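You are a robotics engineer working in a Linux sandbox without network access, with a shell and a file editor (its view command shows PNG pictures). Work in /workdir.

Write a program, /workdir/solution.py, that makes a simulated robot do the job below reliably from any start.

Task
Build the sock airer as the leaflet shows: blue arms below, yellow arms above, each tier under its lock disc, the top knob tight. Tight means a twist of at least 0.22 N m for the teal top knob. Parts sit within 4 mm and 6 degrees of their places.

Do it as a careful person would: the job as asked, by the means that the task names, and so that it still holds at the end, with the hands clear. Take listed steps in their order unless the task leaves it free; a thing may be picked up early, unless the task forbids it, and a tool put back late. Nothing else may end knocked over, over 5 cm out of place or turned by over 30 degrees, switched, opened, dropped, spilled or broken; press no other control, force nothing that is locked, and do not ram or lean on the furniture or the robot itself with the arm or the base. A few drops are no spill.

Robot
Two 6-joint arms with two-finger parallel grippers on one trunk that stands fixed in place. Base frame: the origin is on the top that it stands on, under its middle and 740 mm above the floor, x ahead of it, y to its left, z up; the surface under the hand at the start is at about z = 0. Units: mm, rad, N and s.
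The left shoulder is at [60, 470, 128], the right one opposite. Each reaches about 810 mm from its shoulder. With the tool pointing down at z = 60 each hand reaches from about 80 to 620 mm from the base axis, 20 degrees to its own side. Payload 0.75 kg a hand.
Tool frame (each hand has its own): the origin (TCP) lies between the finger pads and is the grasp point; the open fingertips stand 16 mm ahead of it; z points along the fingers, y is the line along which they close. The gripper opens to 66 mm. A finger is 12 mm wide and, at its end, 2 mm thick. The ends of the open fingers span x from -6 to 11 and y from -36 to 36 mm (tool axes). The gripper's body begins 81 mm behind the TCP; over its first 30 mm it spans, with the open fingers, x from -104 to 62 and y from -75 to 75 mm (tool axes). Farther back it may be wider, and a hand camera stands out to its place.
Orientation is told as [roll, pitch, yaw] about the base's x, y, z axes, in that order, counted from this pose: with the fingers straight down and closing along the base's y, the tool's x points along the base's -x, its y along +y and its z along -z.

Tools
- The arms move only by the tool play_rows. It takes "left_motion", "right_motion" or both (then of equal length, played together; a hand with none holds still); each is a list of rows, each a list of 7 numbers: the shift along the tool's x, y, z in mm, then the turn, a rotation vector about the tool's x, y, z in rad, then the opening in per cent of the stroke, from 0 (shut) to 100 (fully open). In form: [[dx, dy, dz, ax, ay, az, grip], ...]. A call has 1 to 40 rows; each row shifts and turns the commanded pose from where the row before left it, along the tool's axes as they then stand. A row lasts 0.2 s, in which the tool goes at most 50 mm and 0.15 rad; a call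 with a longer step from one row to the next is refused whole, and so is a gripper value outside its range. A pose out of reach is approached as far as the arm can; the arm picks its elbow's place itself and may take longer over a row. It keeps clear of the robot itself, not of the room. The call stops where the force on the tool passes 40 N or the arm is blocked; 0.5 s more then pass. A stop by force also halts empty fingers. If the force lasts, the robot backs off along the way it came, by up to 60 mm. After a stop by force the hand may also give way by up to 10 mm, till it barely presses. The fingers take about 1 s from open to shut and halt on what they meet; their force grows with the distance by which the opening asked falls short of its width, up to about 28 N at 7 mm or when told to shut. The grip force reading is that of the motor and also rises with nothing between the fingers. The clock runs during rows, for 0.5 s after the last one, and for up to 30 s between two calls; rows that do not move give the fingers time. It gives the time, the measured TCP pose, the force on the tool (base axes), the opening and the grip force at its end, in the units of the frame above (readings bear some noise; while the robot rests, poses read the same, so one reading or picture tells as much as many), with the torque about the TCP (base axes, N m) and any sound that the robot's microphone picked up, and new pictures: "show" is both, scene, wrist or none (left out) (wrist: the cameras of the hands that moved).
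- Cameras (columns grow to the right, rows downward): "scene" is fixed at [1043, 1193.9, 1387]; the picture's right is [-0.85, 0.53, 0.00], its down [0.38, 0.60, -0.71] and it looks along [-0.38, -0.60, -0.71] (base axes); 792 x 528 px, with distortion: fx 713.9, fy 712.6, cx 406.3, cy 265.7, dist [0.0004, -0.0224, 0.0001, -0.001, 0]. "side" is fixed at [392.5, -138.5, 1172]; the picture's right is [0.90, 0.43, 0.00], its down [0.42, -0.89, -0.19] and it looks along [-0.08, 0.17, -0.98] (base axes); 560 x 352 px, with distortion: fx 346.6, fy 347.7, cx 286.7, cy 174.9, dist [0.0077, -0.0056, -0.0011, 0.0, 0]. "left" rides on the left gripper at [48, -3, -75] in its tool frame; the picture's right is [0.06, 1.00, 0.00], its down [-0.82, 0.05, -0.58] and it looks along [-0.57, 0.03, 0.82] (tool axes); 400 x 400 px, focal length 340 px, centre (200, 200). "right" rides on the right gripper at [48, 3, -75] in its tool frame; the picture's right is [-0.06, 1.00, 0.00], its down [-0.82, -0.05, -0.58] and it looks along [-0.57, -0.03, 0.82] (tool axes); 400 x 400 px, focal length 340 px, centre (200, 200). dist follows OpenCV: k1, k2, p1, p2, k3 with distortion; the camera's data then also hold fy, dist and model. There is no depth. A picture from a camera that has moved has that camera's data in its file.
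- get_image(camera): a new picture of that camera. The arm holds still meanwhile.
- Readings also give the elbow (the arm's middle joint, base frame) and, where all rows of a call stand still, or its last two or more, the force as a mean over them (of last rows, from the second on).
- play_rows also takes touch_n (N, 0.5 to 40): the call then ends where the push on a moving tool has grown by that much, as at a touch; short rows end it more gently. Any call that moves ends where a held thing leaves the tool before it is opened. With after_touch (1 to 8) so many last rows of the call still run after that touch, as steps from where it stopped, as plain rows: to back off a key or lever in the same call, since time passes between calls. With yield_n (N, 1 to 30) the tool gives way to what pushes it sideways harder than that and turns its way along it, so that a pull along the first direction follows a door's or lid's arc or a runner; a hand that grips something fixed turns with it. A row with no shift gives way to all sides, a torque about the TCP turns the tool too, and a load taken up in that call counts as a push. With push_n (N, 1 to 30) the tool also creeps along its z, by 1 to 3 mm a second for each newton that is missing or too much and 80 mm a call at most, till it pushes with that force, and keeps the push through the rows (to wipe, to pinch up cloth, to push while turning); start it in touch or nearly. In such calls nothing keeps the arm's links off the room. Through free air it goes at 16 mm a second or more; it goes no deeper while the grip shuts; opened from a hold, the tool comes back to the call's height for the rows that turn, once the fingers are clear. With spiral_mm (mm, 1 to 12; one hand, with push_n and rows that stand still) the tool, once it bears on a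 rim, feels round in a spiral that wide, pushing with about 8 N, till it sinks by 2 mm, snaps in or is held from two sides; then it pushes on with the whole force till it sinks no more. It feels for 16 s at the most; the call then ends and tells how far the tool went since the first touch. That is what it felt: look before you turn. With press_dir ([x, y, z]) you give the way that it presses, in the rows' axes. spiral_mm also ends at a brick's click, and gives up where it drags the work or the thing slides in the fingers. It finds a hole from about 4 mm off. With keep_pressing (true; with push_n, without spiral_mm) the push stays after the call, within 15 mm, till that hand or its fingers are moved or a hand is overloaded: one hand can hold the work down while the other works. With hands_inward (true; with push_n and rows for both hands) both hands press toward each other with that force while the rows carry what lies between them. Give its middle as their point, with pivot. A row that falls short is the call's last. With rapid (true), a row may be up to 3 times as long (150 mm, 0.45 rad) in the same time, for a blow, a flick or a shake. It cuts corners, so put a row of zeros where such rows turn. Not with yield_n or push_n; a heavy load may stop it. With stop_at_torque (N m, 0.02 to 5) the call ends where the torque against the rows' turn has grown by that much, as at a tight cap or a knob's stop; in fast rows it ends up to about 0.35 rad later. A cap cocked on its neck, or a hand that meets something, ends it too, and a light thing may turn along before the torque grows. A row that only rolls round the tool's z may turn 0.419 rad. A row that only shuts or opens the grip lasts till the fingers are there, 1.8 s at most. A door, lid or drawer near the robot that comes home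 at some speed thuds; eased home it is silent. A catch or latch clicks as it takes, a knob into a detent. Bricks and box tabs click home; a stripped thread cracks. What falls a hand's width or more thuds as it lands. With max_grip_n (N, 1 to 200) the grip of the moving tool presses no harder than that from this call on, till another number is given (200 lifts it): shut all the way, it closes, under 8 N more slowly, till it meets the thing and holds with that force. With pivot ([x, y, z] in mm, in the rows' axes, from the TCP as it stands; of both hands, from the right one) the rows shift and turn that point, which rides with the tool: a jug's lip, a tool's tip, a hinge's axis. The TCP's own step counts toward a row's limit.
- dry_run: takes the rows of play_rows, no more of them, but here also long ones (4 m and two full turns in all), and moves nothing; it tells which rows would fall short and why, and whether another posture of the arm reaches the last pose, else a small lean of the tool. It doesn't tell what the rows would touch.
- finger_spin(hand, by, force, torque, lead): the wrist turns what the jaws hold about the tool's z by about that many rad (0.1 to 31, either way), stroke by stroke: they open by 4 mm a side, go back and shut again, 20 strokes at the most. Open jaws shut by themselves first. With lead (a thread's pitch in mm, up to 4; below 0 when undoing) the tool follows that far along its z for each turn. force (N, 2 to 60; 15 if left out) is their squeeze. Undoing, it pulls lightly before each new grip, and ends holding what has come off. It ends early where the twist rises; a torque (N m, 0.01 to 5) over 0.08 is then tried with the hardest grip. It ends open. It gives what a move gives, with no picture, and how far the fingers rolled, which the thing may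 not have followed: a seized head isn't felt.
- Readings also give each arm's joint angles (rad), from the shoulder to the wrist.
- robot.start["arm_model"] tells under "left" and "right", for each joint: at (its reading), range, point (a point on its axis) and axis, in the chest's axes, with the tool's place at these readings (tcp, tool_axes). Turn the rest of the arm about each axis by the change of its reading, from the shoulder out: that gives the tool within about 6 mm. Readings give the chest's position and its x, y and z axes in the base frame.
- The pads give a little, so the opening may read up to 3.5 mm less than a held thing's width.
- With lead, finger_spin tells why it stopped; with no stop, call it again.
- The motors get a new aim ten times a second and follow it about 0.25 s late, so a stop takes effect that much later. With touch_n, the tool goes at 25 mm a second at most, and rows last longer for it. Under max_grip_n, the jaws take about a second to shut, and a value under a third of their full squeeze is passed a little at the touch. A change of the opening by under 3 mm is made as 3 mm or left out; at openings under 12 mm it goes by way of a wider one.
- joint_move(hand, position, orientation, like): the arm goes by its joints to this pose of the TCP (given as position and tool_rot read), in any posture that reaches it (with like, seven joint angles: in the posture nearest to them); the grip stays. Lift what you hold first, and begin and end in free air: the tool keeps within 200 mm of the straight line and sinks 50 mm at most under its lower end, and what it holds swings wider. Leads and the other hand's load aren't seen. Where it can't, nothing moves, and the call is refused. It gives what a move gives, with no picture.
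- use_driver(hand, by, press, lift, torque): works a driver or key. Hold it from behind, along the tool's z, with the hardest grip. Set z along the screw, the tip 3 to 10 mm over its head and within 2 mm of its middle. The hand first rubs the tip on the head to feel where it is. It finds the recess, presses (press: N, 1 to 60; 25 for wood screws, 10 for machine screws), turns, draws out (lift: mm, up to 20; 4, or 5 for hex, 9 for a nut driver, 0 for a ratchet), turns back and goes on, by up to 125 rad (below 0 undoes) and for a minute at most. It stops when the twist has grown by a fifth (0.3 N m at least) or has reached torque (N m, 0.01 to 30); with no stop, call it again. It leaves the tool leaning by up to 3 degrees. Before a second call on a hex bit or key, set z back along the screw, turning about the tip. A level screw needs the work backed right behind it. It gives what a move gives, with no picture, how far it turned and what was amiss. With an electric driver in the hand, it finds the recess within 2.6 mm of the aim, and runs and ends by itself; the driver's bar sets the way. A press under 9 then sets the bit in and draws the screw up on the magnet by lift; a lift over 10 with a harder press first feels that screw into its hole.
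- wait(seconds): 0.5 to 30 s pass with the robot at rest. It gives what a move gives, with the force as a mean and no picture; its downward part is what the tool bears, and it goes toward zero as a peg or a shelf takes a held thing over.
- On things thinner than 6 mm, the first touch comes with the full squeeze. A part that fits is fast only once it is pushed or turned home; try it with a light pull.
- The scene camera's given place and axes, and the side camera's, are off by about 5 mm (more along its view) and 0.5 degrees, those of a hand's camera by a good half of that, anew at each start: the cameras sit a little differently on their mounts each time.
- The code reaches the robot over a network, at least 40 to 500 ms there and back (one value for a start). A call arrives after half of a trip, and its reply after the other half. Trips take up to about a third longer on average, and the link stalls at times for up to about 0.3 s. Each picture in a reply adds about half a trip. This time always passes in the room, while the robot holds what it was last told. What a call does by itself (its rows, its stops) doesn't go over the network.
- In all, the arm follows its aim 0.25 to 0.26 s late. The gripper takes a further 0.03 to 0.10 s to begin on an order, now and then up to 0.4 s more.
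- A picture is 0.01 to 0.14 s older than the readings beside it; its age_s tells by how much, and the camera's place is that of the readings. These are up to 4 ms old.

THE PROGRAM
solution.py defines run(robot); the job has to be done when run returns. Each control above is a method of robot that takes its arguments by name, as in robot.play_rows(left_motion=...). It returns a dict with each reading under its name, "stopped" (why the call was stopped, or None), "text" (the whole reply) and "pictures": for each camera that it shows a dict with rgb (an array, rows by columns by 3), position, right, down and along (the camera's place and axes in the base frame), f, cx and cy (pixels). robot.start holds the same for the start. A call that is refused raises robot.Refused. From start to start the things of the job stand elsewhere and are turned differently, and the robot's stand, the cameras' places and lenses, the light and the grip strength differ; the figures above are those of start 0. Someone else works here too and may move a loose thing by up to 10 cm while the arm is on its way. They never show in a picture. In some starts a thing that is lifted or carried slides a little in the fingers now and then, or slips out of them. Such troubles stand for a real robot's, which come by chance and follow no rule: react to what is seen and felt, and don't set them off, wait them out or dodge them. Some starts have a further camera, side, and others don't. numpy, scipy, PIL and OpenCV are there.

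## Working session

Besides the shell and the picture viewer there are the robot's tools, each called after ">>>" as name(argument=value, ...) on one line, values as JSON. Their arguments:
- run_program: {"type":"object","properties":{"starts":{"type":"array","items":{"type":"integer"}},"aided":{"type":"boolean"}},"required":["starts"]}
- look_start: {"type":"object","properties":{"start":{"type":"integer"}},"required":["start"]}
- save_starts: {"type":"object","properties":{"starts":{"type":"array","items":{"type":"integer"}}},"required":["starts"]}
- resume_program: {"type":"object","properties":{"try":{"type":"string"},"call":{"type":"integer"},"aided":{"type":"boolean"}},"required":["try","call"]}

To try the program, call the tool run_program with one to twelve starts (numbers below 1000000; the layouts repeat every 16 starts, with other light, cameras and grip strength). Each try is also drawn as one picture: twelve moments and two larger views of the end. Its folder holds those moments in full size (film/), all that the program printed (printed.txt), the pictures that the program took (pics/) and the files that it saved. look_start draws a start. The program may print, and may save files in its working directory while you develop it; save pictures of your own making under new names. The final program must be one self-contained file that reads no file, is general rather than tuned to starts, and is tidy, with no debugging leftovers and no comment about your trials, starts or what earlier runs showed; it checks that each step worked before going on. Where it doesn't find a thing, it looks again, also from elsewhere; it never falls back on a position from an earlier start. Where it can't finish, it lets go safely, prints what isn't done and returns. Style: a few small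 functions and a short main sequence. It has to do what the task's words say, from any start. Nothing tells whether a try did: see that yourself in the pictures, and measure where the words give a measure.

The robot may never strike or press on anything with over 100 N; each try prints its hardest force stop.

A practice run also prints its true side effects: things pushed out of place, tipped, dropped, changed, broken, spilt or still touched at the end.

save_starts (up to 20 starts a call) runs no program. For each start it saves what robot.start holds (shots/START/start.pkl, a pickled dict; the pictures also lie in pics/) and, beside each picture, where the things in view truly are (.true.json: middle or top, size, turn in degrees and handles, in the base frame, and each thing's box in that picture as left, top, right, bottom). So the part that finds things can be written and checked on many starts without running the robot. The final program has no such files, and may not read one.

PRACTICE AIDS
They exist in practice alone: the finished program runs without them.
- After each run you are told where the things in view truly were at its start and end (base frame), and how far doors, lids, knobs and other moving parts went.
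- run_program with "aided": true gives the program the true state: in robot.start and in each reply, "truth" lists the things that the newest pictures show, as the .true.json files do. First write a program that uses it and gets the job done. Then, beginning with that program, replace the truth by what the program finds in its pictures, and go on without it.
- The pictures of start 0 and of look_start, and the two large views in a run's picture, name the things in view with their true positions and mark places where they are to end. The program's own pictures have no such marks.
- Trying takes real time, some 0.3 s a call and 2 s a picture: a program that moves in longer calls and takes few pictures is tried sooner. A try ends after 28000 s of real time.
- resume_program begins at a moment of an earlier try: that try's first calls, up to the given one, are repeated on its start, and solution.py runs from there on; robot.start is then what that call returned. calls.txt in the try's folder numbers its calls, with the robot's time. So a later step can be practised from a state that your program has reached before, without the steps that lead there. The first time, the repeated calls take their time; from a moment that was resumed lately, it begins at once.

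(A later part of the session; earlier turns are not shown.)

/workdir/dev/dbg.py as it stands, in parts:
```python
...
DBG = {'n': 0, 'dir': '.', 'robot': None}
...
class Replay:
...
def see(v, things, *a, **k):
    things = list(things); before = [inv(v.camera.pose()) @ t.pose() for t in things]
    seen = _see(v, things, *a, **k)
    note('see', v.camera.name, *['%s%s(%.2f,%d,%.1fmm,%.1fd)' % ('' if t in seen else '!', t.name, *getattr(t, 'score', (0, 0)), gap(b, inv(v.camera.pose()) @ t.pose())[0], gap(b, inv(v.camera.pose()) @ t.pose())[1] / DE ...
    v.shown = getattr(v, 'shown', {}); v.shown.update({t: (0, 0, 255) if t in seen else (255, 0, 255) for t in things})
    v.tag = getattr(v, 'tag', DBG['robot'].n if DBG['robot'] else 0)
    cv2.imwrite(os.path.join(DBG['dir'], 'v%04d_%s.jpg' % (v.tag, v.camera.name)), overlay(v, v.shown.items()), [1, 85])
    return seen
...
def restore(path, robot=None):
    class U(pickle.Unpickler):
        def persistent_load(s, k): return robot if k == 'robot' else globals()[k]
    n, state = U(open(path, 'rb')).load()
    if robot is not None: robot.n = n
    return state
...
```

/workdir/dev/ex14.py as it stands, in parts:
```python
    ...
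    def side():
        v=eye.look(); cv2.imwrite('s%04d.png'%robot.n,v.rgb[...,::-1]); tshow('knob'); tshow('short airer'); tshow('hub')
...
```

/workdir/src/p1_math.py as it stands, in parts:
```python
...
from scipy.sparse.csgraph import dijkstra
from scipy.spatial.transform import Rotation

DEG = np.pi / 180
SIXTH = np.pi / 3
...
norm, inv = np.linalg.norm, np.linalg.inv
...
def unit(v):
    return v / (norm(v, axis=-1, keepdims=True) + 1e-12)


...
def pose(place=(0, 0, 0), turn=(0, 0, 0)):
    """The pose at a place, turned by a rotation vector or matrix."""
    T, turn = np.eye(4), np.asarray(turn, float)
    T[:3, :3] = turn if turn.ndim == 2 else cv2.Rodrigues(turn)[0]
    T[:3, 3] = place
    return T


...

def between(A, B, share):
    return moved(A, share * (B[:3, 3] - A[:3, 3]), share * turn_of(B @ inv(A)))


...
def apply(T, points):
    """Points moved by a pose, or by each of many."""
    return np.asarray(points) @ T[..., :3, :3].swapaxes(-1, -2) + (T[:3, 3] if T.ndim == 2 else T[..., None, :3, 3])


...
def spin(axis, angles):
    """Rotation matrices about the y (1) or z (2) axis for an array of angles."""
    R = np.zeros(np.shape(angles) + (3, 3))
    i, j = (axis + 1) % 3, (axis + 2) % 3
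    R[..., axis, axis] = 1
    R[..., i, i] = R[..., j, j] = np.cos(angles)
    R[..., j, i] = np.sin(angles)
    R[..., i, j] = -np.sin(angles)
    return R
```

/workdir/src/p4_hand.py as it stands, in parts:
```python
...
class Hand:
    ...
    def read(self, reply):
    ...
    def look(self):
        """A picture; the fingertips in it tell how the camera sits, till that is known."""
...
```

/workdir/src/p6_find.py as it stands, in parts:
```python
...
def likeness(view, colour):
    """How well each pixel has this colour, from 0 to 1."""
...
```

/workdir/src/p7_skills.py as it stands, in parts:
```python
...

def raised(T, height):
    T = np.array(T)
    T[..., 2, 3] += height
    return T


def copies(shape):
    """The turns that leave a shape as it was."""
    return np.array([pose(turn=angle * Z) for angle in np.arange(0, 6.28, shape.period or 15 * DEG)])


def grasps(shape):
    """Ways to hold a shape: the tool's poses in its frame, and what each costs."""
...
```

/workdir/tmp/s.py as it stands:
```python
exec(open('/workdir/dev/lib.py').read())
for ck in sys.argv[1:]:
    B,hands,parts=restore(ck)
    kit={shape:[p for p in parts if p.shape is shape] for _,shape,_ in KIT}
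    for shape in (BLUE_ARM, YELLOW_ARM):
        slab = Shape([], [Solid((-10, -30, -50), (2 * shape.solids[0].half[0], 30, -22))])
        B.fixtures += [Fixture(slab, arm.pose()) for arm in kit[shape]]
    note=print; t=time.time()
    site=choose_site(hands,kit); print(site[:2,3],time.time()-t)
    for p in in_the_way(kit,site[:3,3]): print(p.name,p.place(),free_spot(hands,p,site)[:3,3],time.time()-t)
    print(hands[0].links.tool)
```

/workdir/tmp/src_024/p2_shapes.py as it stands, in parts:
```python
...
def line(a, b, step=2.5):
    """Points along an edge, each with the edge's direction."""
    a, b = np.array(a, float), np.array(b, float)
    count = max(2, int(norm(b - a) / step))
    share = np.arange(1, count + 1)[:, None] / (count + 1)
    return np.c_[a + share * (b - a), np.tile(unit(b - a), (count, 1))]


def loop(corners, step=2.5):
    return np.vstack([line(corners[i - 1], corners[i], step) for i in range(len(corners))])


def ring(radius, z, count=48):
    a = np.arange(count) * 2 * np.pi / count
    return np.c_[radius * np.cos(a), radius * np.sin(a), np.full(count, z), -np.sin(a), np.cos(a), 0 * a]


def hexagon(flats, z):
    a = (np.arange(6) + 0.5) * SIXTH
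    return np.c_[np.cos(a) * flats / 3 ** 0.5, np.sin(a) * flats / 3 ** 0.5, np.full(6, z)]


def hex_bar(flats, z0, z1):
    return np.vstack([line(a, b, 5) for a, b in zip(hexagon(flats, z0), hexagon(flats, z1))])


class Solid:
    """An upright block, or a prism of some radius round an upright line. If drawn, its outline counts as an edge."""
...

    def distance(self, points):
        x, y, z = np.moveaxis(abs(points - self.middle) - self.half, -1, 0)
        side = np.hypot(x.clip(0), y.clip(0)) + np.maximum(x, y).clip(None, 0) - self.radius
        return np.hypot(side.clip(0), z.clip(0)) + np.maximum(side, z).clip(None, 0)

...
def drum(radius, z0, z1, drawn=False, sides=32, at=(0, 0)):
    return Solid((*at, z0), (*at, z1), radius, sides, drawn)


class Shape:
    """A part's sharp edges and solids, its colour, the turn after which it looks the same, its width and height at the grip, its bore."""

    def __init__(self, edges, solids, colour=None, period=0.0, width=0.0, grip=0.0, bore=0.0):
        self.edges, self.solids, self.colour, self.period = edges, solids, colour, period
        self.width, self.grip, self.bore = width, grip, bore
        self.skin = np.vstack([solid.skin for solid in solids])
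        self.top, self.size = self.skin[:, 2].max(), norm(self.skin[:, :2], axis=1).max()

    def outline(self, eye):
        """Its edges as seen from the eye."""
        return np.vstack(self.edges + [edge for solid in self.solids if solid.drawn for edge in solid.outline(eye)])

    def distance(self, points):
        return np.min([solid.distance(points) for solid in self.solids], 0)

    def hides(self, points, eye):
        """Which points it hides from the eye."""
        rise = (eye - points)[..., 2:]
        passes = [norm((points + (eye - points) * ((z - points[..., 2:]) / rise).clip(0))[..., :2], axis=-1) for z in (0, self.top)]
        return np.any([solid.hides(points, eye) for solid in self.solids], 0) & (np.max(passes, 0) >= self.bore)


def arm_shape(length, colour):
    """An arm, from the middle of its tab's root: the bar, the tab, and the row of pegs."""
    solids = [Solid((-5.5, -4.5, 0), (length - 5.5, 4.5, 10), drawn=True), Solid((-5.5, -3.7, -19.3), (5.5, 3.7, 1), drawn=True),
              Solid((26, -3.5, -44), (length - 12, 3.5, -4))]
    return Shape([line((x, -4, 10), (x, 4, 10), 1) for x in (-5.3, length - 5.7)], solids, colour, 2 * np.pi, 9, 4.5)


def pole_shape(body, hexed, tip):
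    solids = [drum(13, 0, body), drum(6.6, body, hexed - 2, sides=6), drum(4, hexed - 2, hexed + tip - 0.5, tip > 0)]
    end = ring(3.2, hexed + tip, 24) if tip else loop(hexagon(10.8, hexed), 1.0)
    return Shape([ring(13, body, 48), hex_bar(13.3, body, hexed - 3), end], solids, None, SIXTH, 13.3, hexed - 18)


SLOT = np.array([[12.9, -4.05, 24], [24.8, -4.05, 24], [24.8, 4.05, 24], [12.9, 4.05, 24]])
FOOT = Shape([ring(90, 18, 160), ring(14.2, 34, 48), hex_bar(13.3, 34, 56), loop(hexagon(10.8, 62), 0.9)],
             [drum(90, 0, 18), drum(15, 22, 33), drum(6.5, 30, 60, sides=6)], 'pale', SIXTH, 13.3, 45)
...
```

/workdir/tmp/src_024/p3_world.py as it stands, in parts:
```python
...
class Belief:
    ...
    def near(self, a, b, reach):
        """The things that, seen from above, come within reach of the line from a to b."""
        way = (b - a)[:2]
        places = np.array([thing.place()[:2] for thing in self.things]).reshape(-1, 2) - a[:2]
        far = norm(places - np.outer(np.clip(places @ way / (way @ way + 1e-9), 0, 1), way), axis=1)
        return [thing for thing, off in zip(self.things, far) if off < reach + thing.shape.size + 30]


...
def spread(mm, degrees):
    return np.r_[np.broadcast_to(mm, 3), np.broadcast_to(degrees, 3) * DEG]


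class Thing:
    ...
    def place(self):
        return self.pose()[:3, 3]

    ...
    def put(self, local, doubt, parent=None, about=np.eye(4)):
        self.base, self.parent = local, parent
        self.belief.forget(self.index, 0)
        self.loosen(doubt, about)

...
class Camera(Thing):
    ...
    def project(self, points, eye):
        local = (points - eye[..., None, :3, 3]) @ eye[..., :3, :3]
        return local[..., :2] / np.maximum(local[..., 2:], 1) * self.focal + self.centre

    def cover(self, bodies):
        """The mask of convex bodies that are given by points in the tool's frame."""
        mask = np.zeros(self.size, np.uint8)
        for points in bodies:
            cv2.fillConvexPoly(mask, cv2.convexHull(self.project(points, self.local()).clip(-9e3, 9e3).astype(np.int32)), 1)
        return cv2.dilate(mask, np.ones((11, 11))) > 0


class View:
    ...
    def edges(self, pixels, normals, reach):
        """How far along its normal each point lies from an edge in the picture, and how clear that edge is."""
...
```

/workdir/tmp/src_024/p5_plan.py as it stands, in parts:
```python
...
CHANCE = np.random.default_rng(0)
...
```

View /workdir/tmp/a.png

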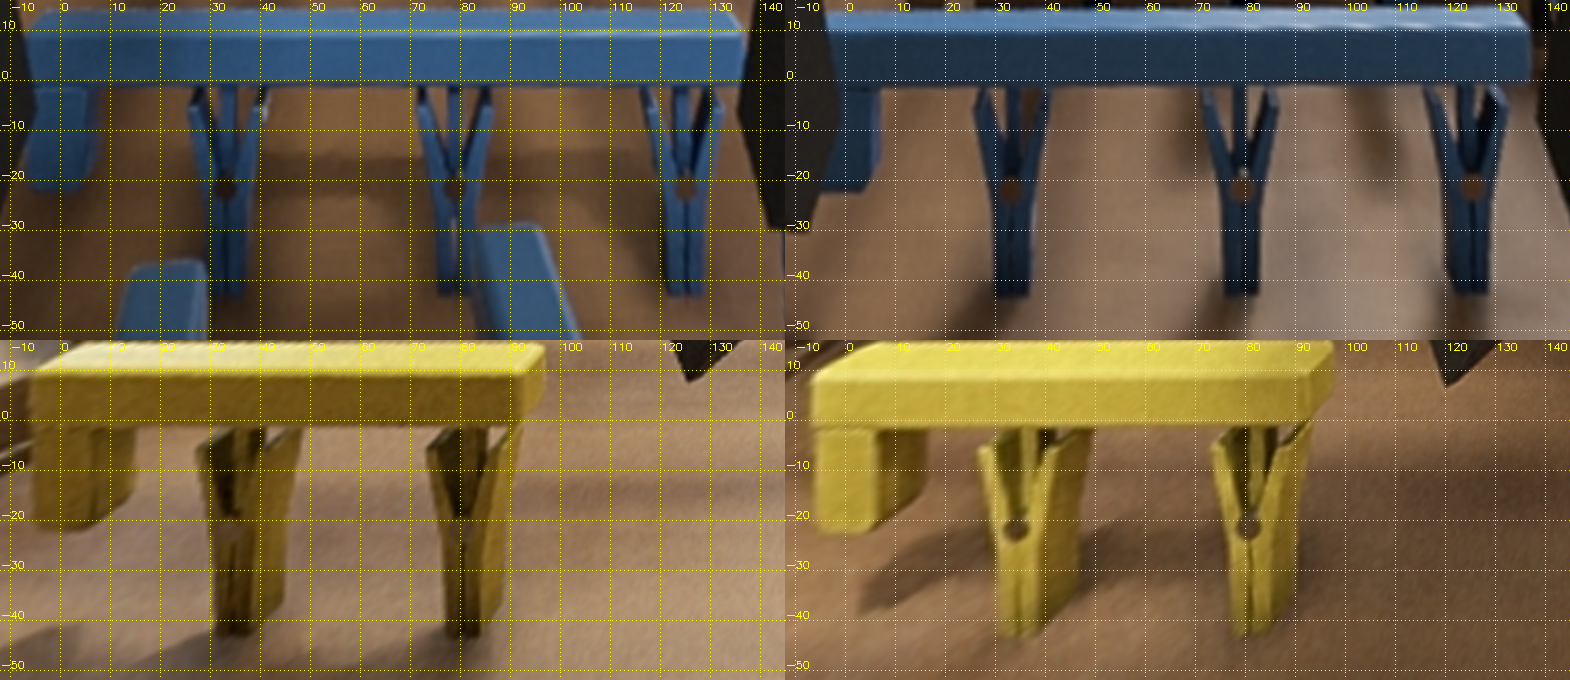

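```bash
cd /workdir; cat > dev/drops.py <<'E'
exec(open('/workdir/dev/lib.py').read())
def drops(runs=('025_start18','025_start25')):
    """yields tag, hands, kit, part, generator of views, truth"""
    for run in runs:
        rp=Replay(f'runs/{run}/rec.pkl'); rp.L=[x for x in rp.L if not isinstance(x[2],str)]; DBG['robot']=rp
        for ck in sorted(glob.glob(f'runs/{run}/ck*'))[1:]:
            hands,kit,part=restore(ck,rp); H={h.side:h for h in hands}; n=rp.n
            for shape,ps in kit.items():
                for p in ps: p.shape=shape
            def views(n=n,H=H,B=part.belief):
                k=0
                for i in range(n+1,n+14):
                    name,kw,r=rp.L[i]; rp.n=i
                    if name=='get_image':
                        rp.i=i-1; v=H[kw['camera']].look(); v.see([t for t in B.things if t.shape.colour]); yield v; k+=1
                        if k==3: return
                    else: H[kw.get('hand') or ('left' if 'left_motion' in kw else 'right')].read(r)
            yield f'{run[9:]}:{n}',hands,kit,part,views(),rp.L[min(n+6,len(rp.L)-1)][2].get('truth')
E
cat > tmp/t8.py <<'E'
exec(open('/workdir/dev/drops.py').read())
rows=[]
for tag,hands,kit,part,views,tr in drops():
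    if 'pole' not in part.name: continue
    ims=[]
    for v in views:
        l=likeness(v,'pale'); ims+= [cv2.resize(v.rgb[...,::-1],(266,266)),cv2.resize(np.repeat((l*255).astype(np.uint8)[...,None],3,2),(266,266))]
    rows.append(np.hstack(ims))
cv2.imwrite('tmp/a.png',np.vstack(rows))
E
python3 tmp/t8.py
```

```text
(no output)
```

View /workdir/tmp/a.png

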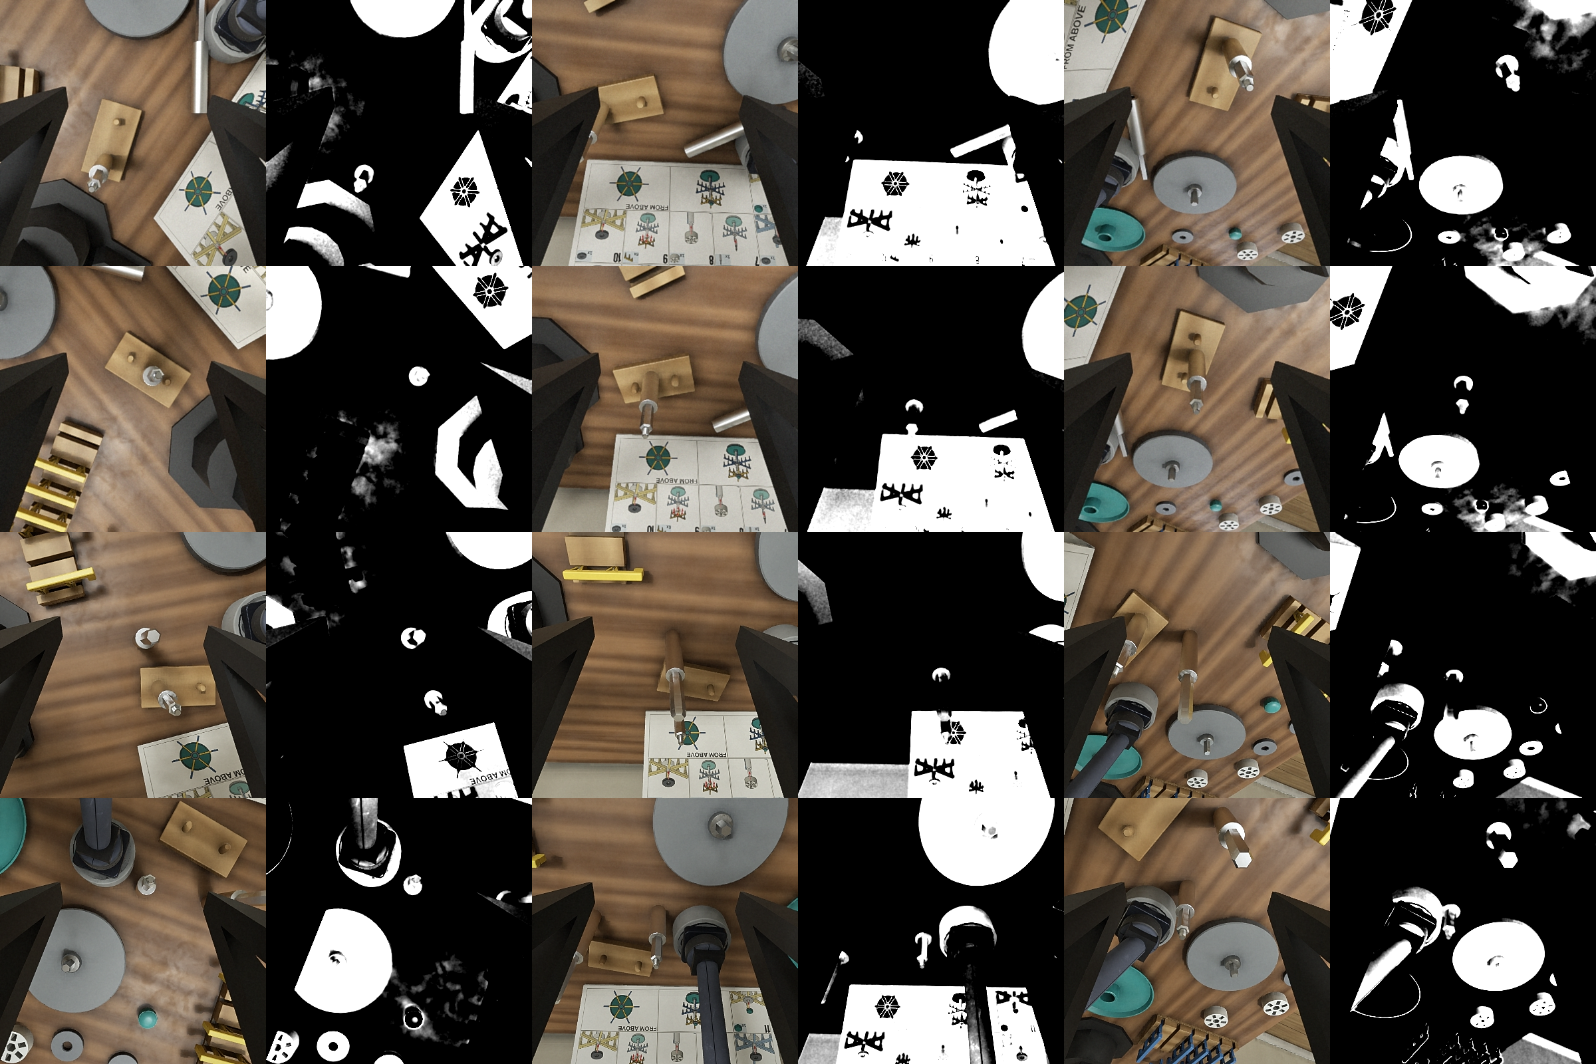

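```bash
cd /workdir; cat > dev/ed.py <<'E'
def sub(f,a,b):
    s=open(f).read(); assert s.count(a)==1,(f,a,s.count(a)); open(f,'w').write(s.replace(a,b))
def between(f,a,b,new):
    s=open(f).read(); i=s.index(a); j=s.index(b,i) if b else len(s); open(f,'w').write(s[:i]+new+s[j:])
P1,P2,P3,P4,P5,P6,P7,P8=('/workdir/src/p%s.py'%n for n in '1_math 2_shapes 3_world 4_hand 5_plan 6_find 7_skills 8_main'.split())
E
python3 - <<'E'
exec(open('/workdir/dev/ed.py').read())
between(P2,'class Shape:','    def distance(self, points):\n        return np.min','''class Shape:
    """A part's sharp edges and solids, its colour, the turn after which it looks the same, its width and height at the grip,
    its bore, and solids that show only from the side."""

    def __init__(self, edges, solids, colour=None, period=0.0, width=0.0, grip=0.0, bore=0.0, flanks=()):
        self.edges, self.solids, self.colour, self.period = edges, solids, colour, period
        self.width, self.grip, self.bore, self.flanks = width, grip, bore, list(flanks)
        self.skin = np.vstack([solid.skin for solid in solids])
        self.top, self.size = self.skin[:, 2].max(), norm(self.skin[:, :2], axis=1).max()

    def outline(self, eye):
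        """Its edges as seen from the eye."""
        drawn = [solid for solid in self.solids if solid.drawn] + self.flanks * int(unit(eye - self.solids[0].middle)[2] < 0.5)
        return np.vstack(self.edges + [edge for solid in drawn for edge in solid.outline(eye)])

''')
between(P2,'def arm_shape(','SLOT =','''def arm_shape(length, colour):
    """An arm, from the middle of its tab's root: the bar, the tab, and the row of pegs."""
    solids = [Solid((-5.5, -4.5, 0), (length - 5.5, 4.5, 10), drawn=True), Solid((-5.5, -3.7, -20.5), (5.5, 3.7, 1), drawn=True),
              Solid((26, -3.5, -44), (length - 12, 3.5, -4))]
    pegs = [Solid((x - 3.6, -5, -43.5), (x + 3.6, 5, -26)) for x in range(34, length, 46)]
    return Shape([line((x, -4, 10), (x, 4, 10), 1) for x in (-5.3, length - 5.7)], solids, colour, 2 * np.pi, 9, 4.5, flanks=pegs)


def pole_shape(body, hexed, tip):
    solids = [drum(13, 0, body), drum(6.6, body, hexed - 2, sides=6), drum(4, hexed - 2, hexed + tip - 0.5, tip > 0)]
    end = ring(3.2, hexed + tip, 24) if tip else loop(hexagon(10.8, hexed), 1.0)
    return Shape([ring(13, body, 48), hex_bar(13.3, body, hexed - 3), end], solids, None, SIXTH, 13.3, hexed - 18, flanks=solids[:1])


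''')
sub(P1,'about the y (1) or z (2) axis','about the x (0), y (1) or z (2) axis')
sub(P1,'def between(A, B','''def raised(T, height):
    T = np.array(T)
    T[..., 2, 3] += height
    return T


def level(T):
    """The base frame's axes in the frame of T."""
    return pose(turn=T[:3, :3].T)


def between(A, B''')
between(P7,'def raised(','def copies(','')
s=open(P7).read().replace('level','stage'); open(P7,'w').write(s)
open('/workdir/src/p6b_locate.py','w').write('''
# ---------------------------------------------------------------- finding a part that has fallen or been moved

def rests(shape):
    """The ways in which a shape may come to rest: its turn, how far it may tip about x and y, and points that show from above."""
    first, upright = shape.solids[0], np.eye(3)
    if shape.period > np.pi:
        points = [line((-6, 0, 5), (2 * first.half[0] - 3, 0, 5), 8), line((0, 0, 0), (0, 0, -22), 5)]
        points += [line(peg.middle + 28 * Z, peg.middle - 12 * Z, 9) for peg in shape.flanks]
        return [(upright, (2, 0.2), np.vstack(points)[:, :3])]
    if shape.colour:
        return [(upright, (0, 0), np.outer([shape.edges[0][0, 2]], Z))]
    return [(upright, (0, 0), np.outer([2 * first.half[2], 2 * first.half[2], shape.top], Z)),
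            (spin(1, np.pi / 2) @ spin(2, SIXTH / 2), (0, 0.05), line(0 * Z, shape.top * Z, 10)[:, :3])]


def blobs(view, shape):
    """A map of the spots and ridges that have the shape's colour and thickness and belong to nothing known, with the camera's pose."""
    camera, colour = view.camera, shape.colour or 'pale'
    known = [apply(inv(camera.parent.pose()) @ thing.pose(), solid.skin) for thing in view.belief.near(camera.place(), camera.place(), 350)
             if (thing.shape.colour or 'pale') == colour for solid in thing.shape.solids]
    shown = ~(view.mask | camera.cover(known, 5))
    found, size = likeness(view, colour) * shown, 0.5 * (shape.solids[0].radius or 5)
    return (cv2.GaussianBlur(found, (0, 0), size) - cv2.GaussianBlur(found, (0, 0), 3 * size) - 0.08) * shown, camera, camera.pose()


def best_rest(shape, maps, turn, tip, points):
    """The pose of this kind that explains the maps best, and how well. It is sought by place, height over the table, tips and yaw."""
    centre, corners = points.mean(0), shape.skin[ConvexHull(shape.skin).vertices]

    def poses(state):
        T = np.tile(np.eye(4), (len(state), 1, 1))
        T[:, :3, :3] = R = spin(2, state[:, 5]) @ spin(1, state[:, 4]) @ spin(0, state[:, 3]) @ turn
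        T[:, :3, 3] = np.c_[state[:, :2] - (R @ centre)[:, :2], abs(state[:, 2]) - (R[:, 2] @ corners.T).min(1)]
        return T

    def score(state):
        placed = apply(poses(state), points)
        fits = [cv2.remap(found, camera.project(placed, eye).astype(np.float32), None, cv2.INTER_LINEAR).mean(1) for found, camera, eye in maps]
        return np.sum(fits, 0) - abs(state[:, 2]) / 800

    states = []
    for found, camera, eye in maps:
        odds = found.clip(0).ravel().astype(float) ** 2 + 1e-9
        pixels = np.c_[np.unravel_index(CHANCE.choice(len(odds), 6000, p=odds / odds.sum()), found.shape)[::-1]]
        state = CHANCE.normal(size=(len(pixels), 6)) * [0, 0, 20, *tip, 9]
        state[::5, 2] *= 6
        probes = apply(poses(state), CHANCE.choice(points, (len(state), 1)))[:, 0]
        rays = np.c_[(pixels - camera.centre) / camera.focal, np.ones(len(pixels))] @ eye[:3, :3].T
        state[:, :2] = (eye[:3, 3] + rays * ((probes[:, 2:] - eye[2, 3]) / rays[:, 2:]) - probes)[:, :2]
        states.append(state[np.argsort(-score(state))[:600 // len(maps)]])
    state = np.vstack(states)
    for size in np.geomspace(1, 0.06, 30):
        tries = state[:, None] + CHANCE.normal(size=(len(state), 10, 6)) * [6, 6, 6, tip[0] / 6, tip[1] / 3, 0.1] * np.linspace(0, size, 10)[:, None]
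        scores = score(tries.reshape(-1, 6)).reshape(len(state), -1)
        state = tries[np.arange(len(state)), scores.argmax(1)][np.argsort(-scores.max(1))[:int(20 + 0.85 * len(state))]]
    return scores.max(), poses(state)[0]
''')
sub(P1,'from scipy.spatial.transform','from scipy.spatial import ConvexHull\nfrom scipy.spatial.transform')
sub(P3,'def cover(self, bodies):','def cover(self, bodies, margin=11):')
sub(P3,'np.ones((11, 11))','np.ones((margin, margin))')
E
ls src; cat > tmp/t8.py <<'E'
exec(open('/workdir/dev/drops.py').read())
ims=[]
for tag,hands,kit,part,views,tr in drops():
    if len(sys.argv)>1 and tag not in sys.argv[1:]: continue
    maps=[]; t=time.time()
    for v in views: maps.append(blobs(v,part.shape)); last=v
    t=time.time(); c=[best_rest(part.shape,maps,*r) for r in rests(part.shape)]; t=time.time()-t
    s,T=max(c,key=lambda c:c[0]); part.put(T,spread(4,4)); last.see([part],0.5)
    mid=apply(part.pose(),(part.shape.skin.min(0)+part.shape.skin.max(0))/2)
    m=min((u for u in tr if u['name'].split()[-1]==part.name.split()[-1]),key=lambda u:norm(u['centre']-mid))
    print(tag,part.name,[round(float(x[0]),2) for x in c],'%.1fs'%t,'see',np.round(part.score,2),'mid',mid.round(),'truth',m['centre'],m['tilt'],'tilt',round(np.arccos(T[2,2])/DEG),round(np.arccos(part.pose()[2,2])/DEG))
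    k=int(np.argmax([cv2.remap(f,cam.project(apply(T,rests(part.shape)[0][2])[None],e).astype(np.float32),None,1).mean() for f,cam,e in maps]))
    f,cam,e=maps[k]; im=np.repeat(((f+0.3)*280).clip(0,255).astype(np.uint8)[...,None],3,2)
    for u in cam.project(apply(T,part.shape.outline(apply(inv(T),e[:3,3]))[:,:3]),e): cv2.circle(im,tuple(u.round().astype(int)),0,(0,0,255),-1)
    u=cam.project(mid,e); im=cv2.getRectSubPix(im,(260,260),tuple(np.clip(u,130,270))); cv2.putText(im,tag,(3,14),0,0.5,(0,255,255),1); ims.append(im)
while len(ims)%5: ims.append(0*ims[0])
cv2.imwrite('tmp/a.png',np.vstack([np.hstack(ims[i:i+5]) for i in range(0,len(ims),5)]))
E
python3 tmp/t8.py
```

```text
p1_math.py
p2_shapes.py
p3_world.py
p4_hand.py
p5_plan.py
p6_find.py
p6b_locate.py
p7_skills.py
p8_main.py
18:108 long pole [0.63, 0.76] 0.4s see [  0.29 133.  ] mid [19. 68. 15.] truth [24.0, 64.0, 13.0] 90 tilt 95 95Traceback (most recent call last):
  File "/workdir/tmp/t8.py", line 15, in <module>
    u=cam.project(mid,e); im=cv2.getRectSubPix(im,(260,260),tuple(np.clip(u,130,270))); cv2.putText(im,tag,(3,14),0,0.5,(0,255,255),1); ims.append(im)
                             ~~~~~~~~~~~~~~~~~^^^^^^^^^^^^^^^^^^^^^^^^^^^^^^^^^^^^^^^^
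cv2.error: OpenCV(4.12.0) :-1: error: (-5:Bad argument) in function 'getRectSubPix'
> Overload resolution failed:
>  - Can't parse 'center'. Expected sequence length 2, got 1
>  - Can't parse 'center'. Expected sequence length 2, got 1
```

View /workdir/tmp/a.png

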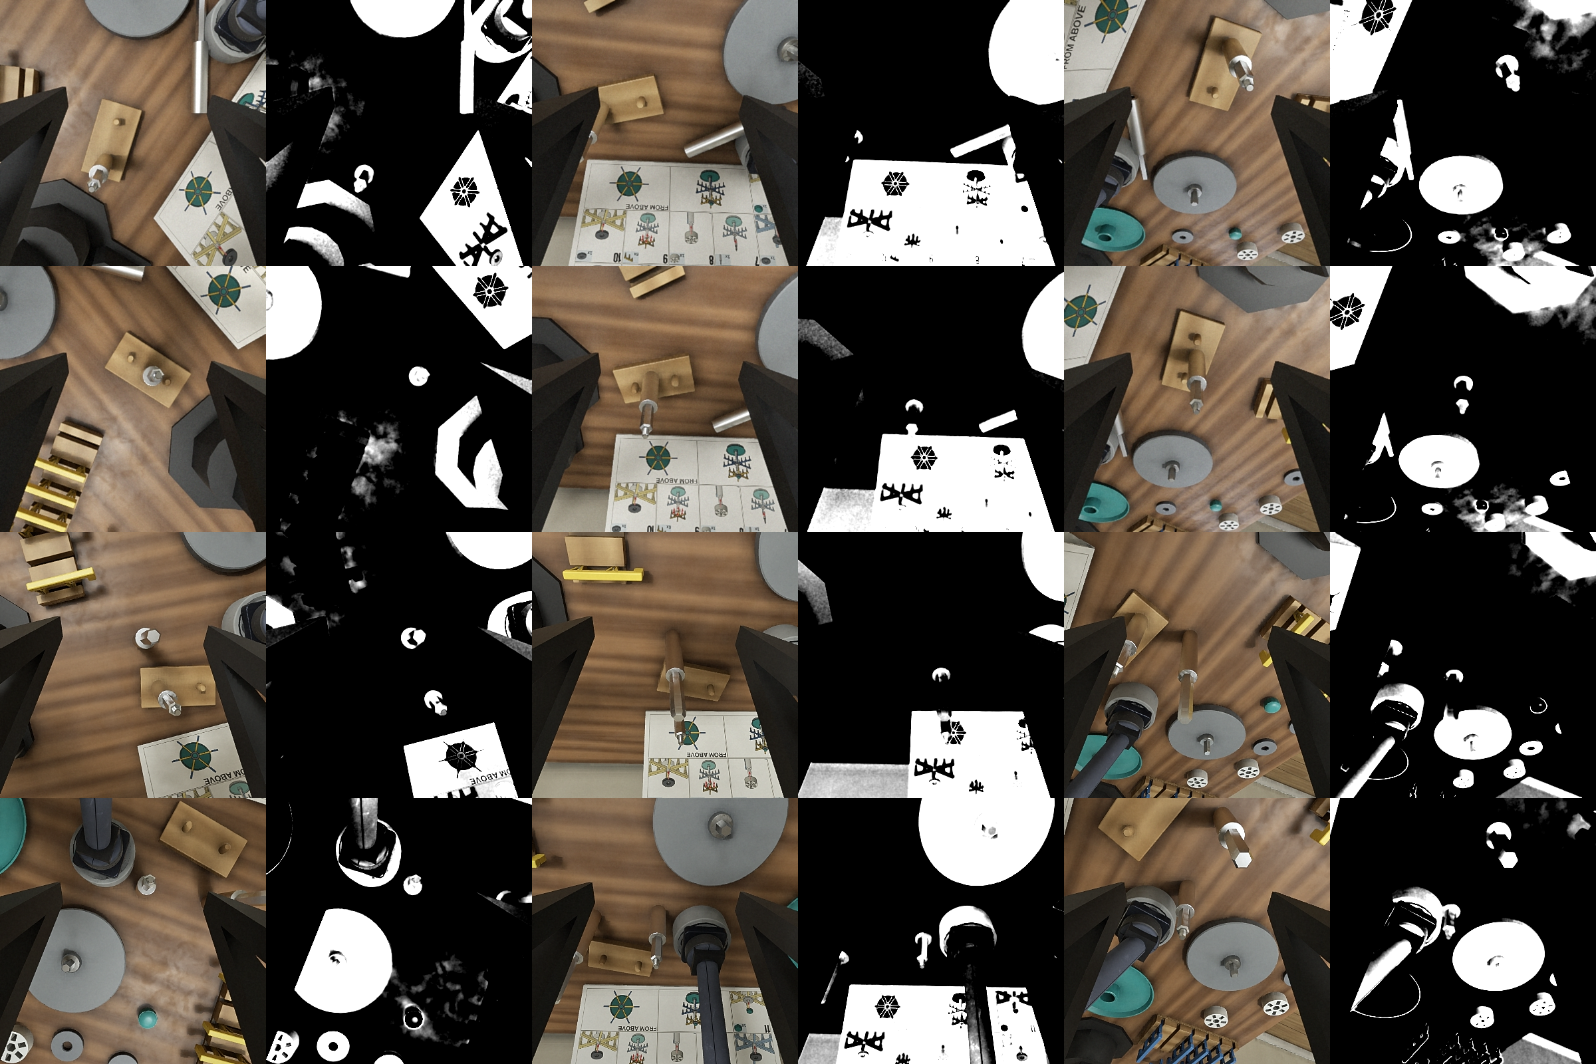

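```bash
cd /workdir; sed -i 's/tuple(np.clip(u,130,270))/tuple(np.clip(u.ravel(),130,270))/; s/(260,260)/(240,240)/' tmp/t8.py; python3 tmp/t8.py
```

```text
18:108 long pole [0.63, 0.76] 0.4s see [  0.29 133.  ] mid [19. 68. 15.] truth [24.0, 64.0, 13.0] 90 tilt 95 95
18:129 short pole [1.09, 0.69] 0.3s see [ 0.62 96.  ] mid [ 84. 267.  78.] truth [76.0, 272.0, 88.0] 0 tilt 0 2
18:151 blue arm [0.81] 0.5s see [  0.69 198.  ] mid [ 310. -303.   41.] truth [314.0, -300.0, 39.0] 52 tilt 45 47
18:174 blue arm [0.8] 0.5s see [  0.74 164.  ] mid [ 286. -306.   25.] truth [286.0, -300.0, 29.0] 89 tilt 91 89
18:197 blue arm [0.86] 0.6s see [  0.57 198.  ] mid [ 281. -304.   36.] truth [286.0, -300.0, 29.0] 89 tilt 90 91
18:219 blue arm [0.73] 0.4s see [  0.75 106.  ] mid [ 284. -304.   26.] truth [286.0, -300.0, 29.0] 89 tilt 92 91
18:241 yellow arm [1.05] 0.4s see [  0.7 103. ] mid [369. 132.  32.] truth [358.0, 321.0, 33.0] 0 tilt 177 177
18:263 yellow arm [1.05] 0.4s see [ 0.75 91.  ] mid [386. 151.  31.] truth [359.0, 321.0, 33.0] 0 tilt 176 175
18:285 yellow arm [0.8] 0.3s see [  0.66 123.  ] mid [430. 140.  13.] truth [426.0, 146.0, 12.0] 106 tilt 105 106
18:307 yellow arm [0.76] 0.3s see [ 0.73 97.  ] mid [330.  87.   8.] truth [378.0, 181.0, 16.0] 87 tilt 85 85
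25:115 long pole [0.62, 0.6] 0.4s see [  0.44 123.  ] mid [ 16. 199.  94.] truth [17.0, 194.0, 95.0] 0 tilt 0 0
25:136 short pole [0.8, 0.41] 0.4s see [ 0.57 92.  ] mid [28. 78. 70.] truth [33.0, 78.0, 72.0] 0 tilt 0 1
25:159 blue arm [0.49] 0.5s see [  0.87 155.  ] mid [  78. -145.   18.] truth [84.0, -145.0, 14.0] 110 tilt 115 116
25:181 blue arm [0.77] 0.5s see [  0.73 106.  ] mid [ 262. -316.   35.] truth [262.0, -317.0, 33.0] 0 tilt 5 6
25:204 blue arm [0.75] 0.5s see [  0.82 101.  ] mid [ 260. -315.   36.] truth [262.0, -317.0, 33.0] 0 tilt 2 3
25:226 blue arm [0.82] 0.5s see [ 0.86 95.  ] mid [ 256. -315.   37.] truth [262.0, -317.0, 33.0] 0 tilt 7 6
25:248 yellow arm [0.85] 0.3s see [  0.72 149.  ] mid [234. 219.   7.] truth [259.0, 296.0, 33.0] 0 tilt 89 90
25:270 yellow arm [0.88] 0.3s see [  0.67 138.  ] mid [106.  90.  19.] truth [84.0, -145.0, 14.0] 110 tilt 72 72
25:291 yellow arm [0.89] 0.3s see [  0.62 132.  ] mid [300.  59.  11.] truth [303.0, 54.0, 11.0] 88 tilt 94 92
25:313 yellow arm [0.89] 0.4s see [  0.87 152.  ] mid [235. 224.   8.] truth [346.0, 299.0, 33.0] 0 tilt 89 90
```

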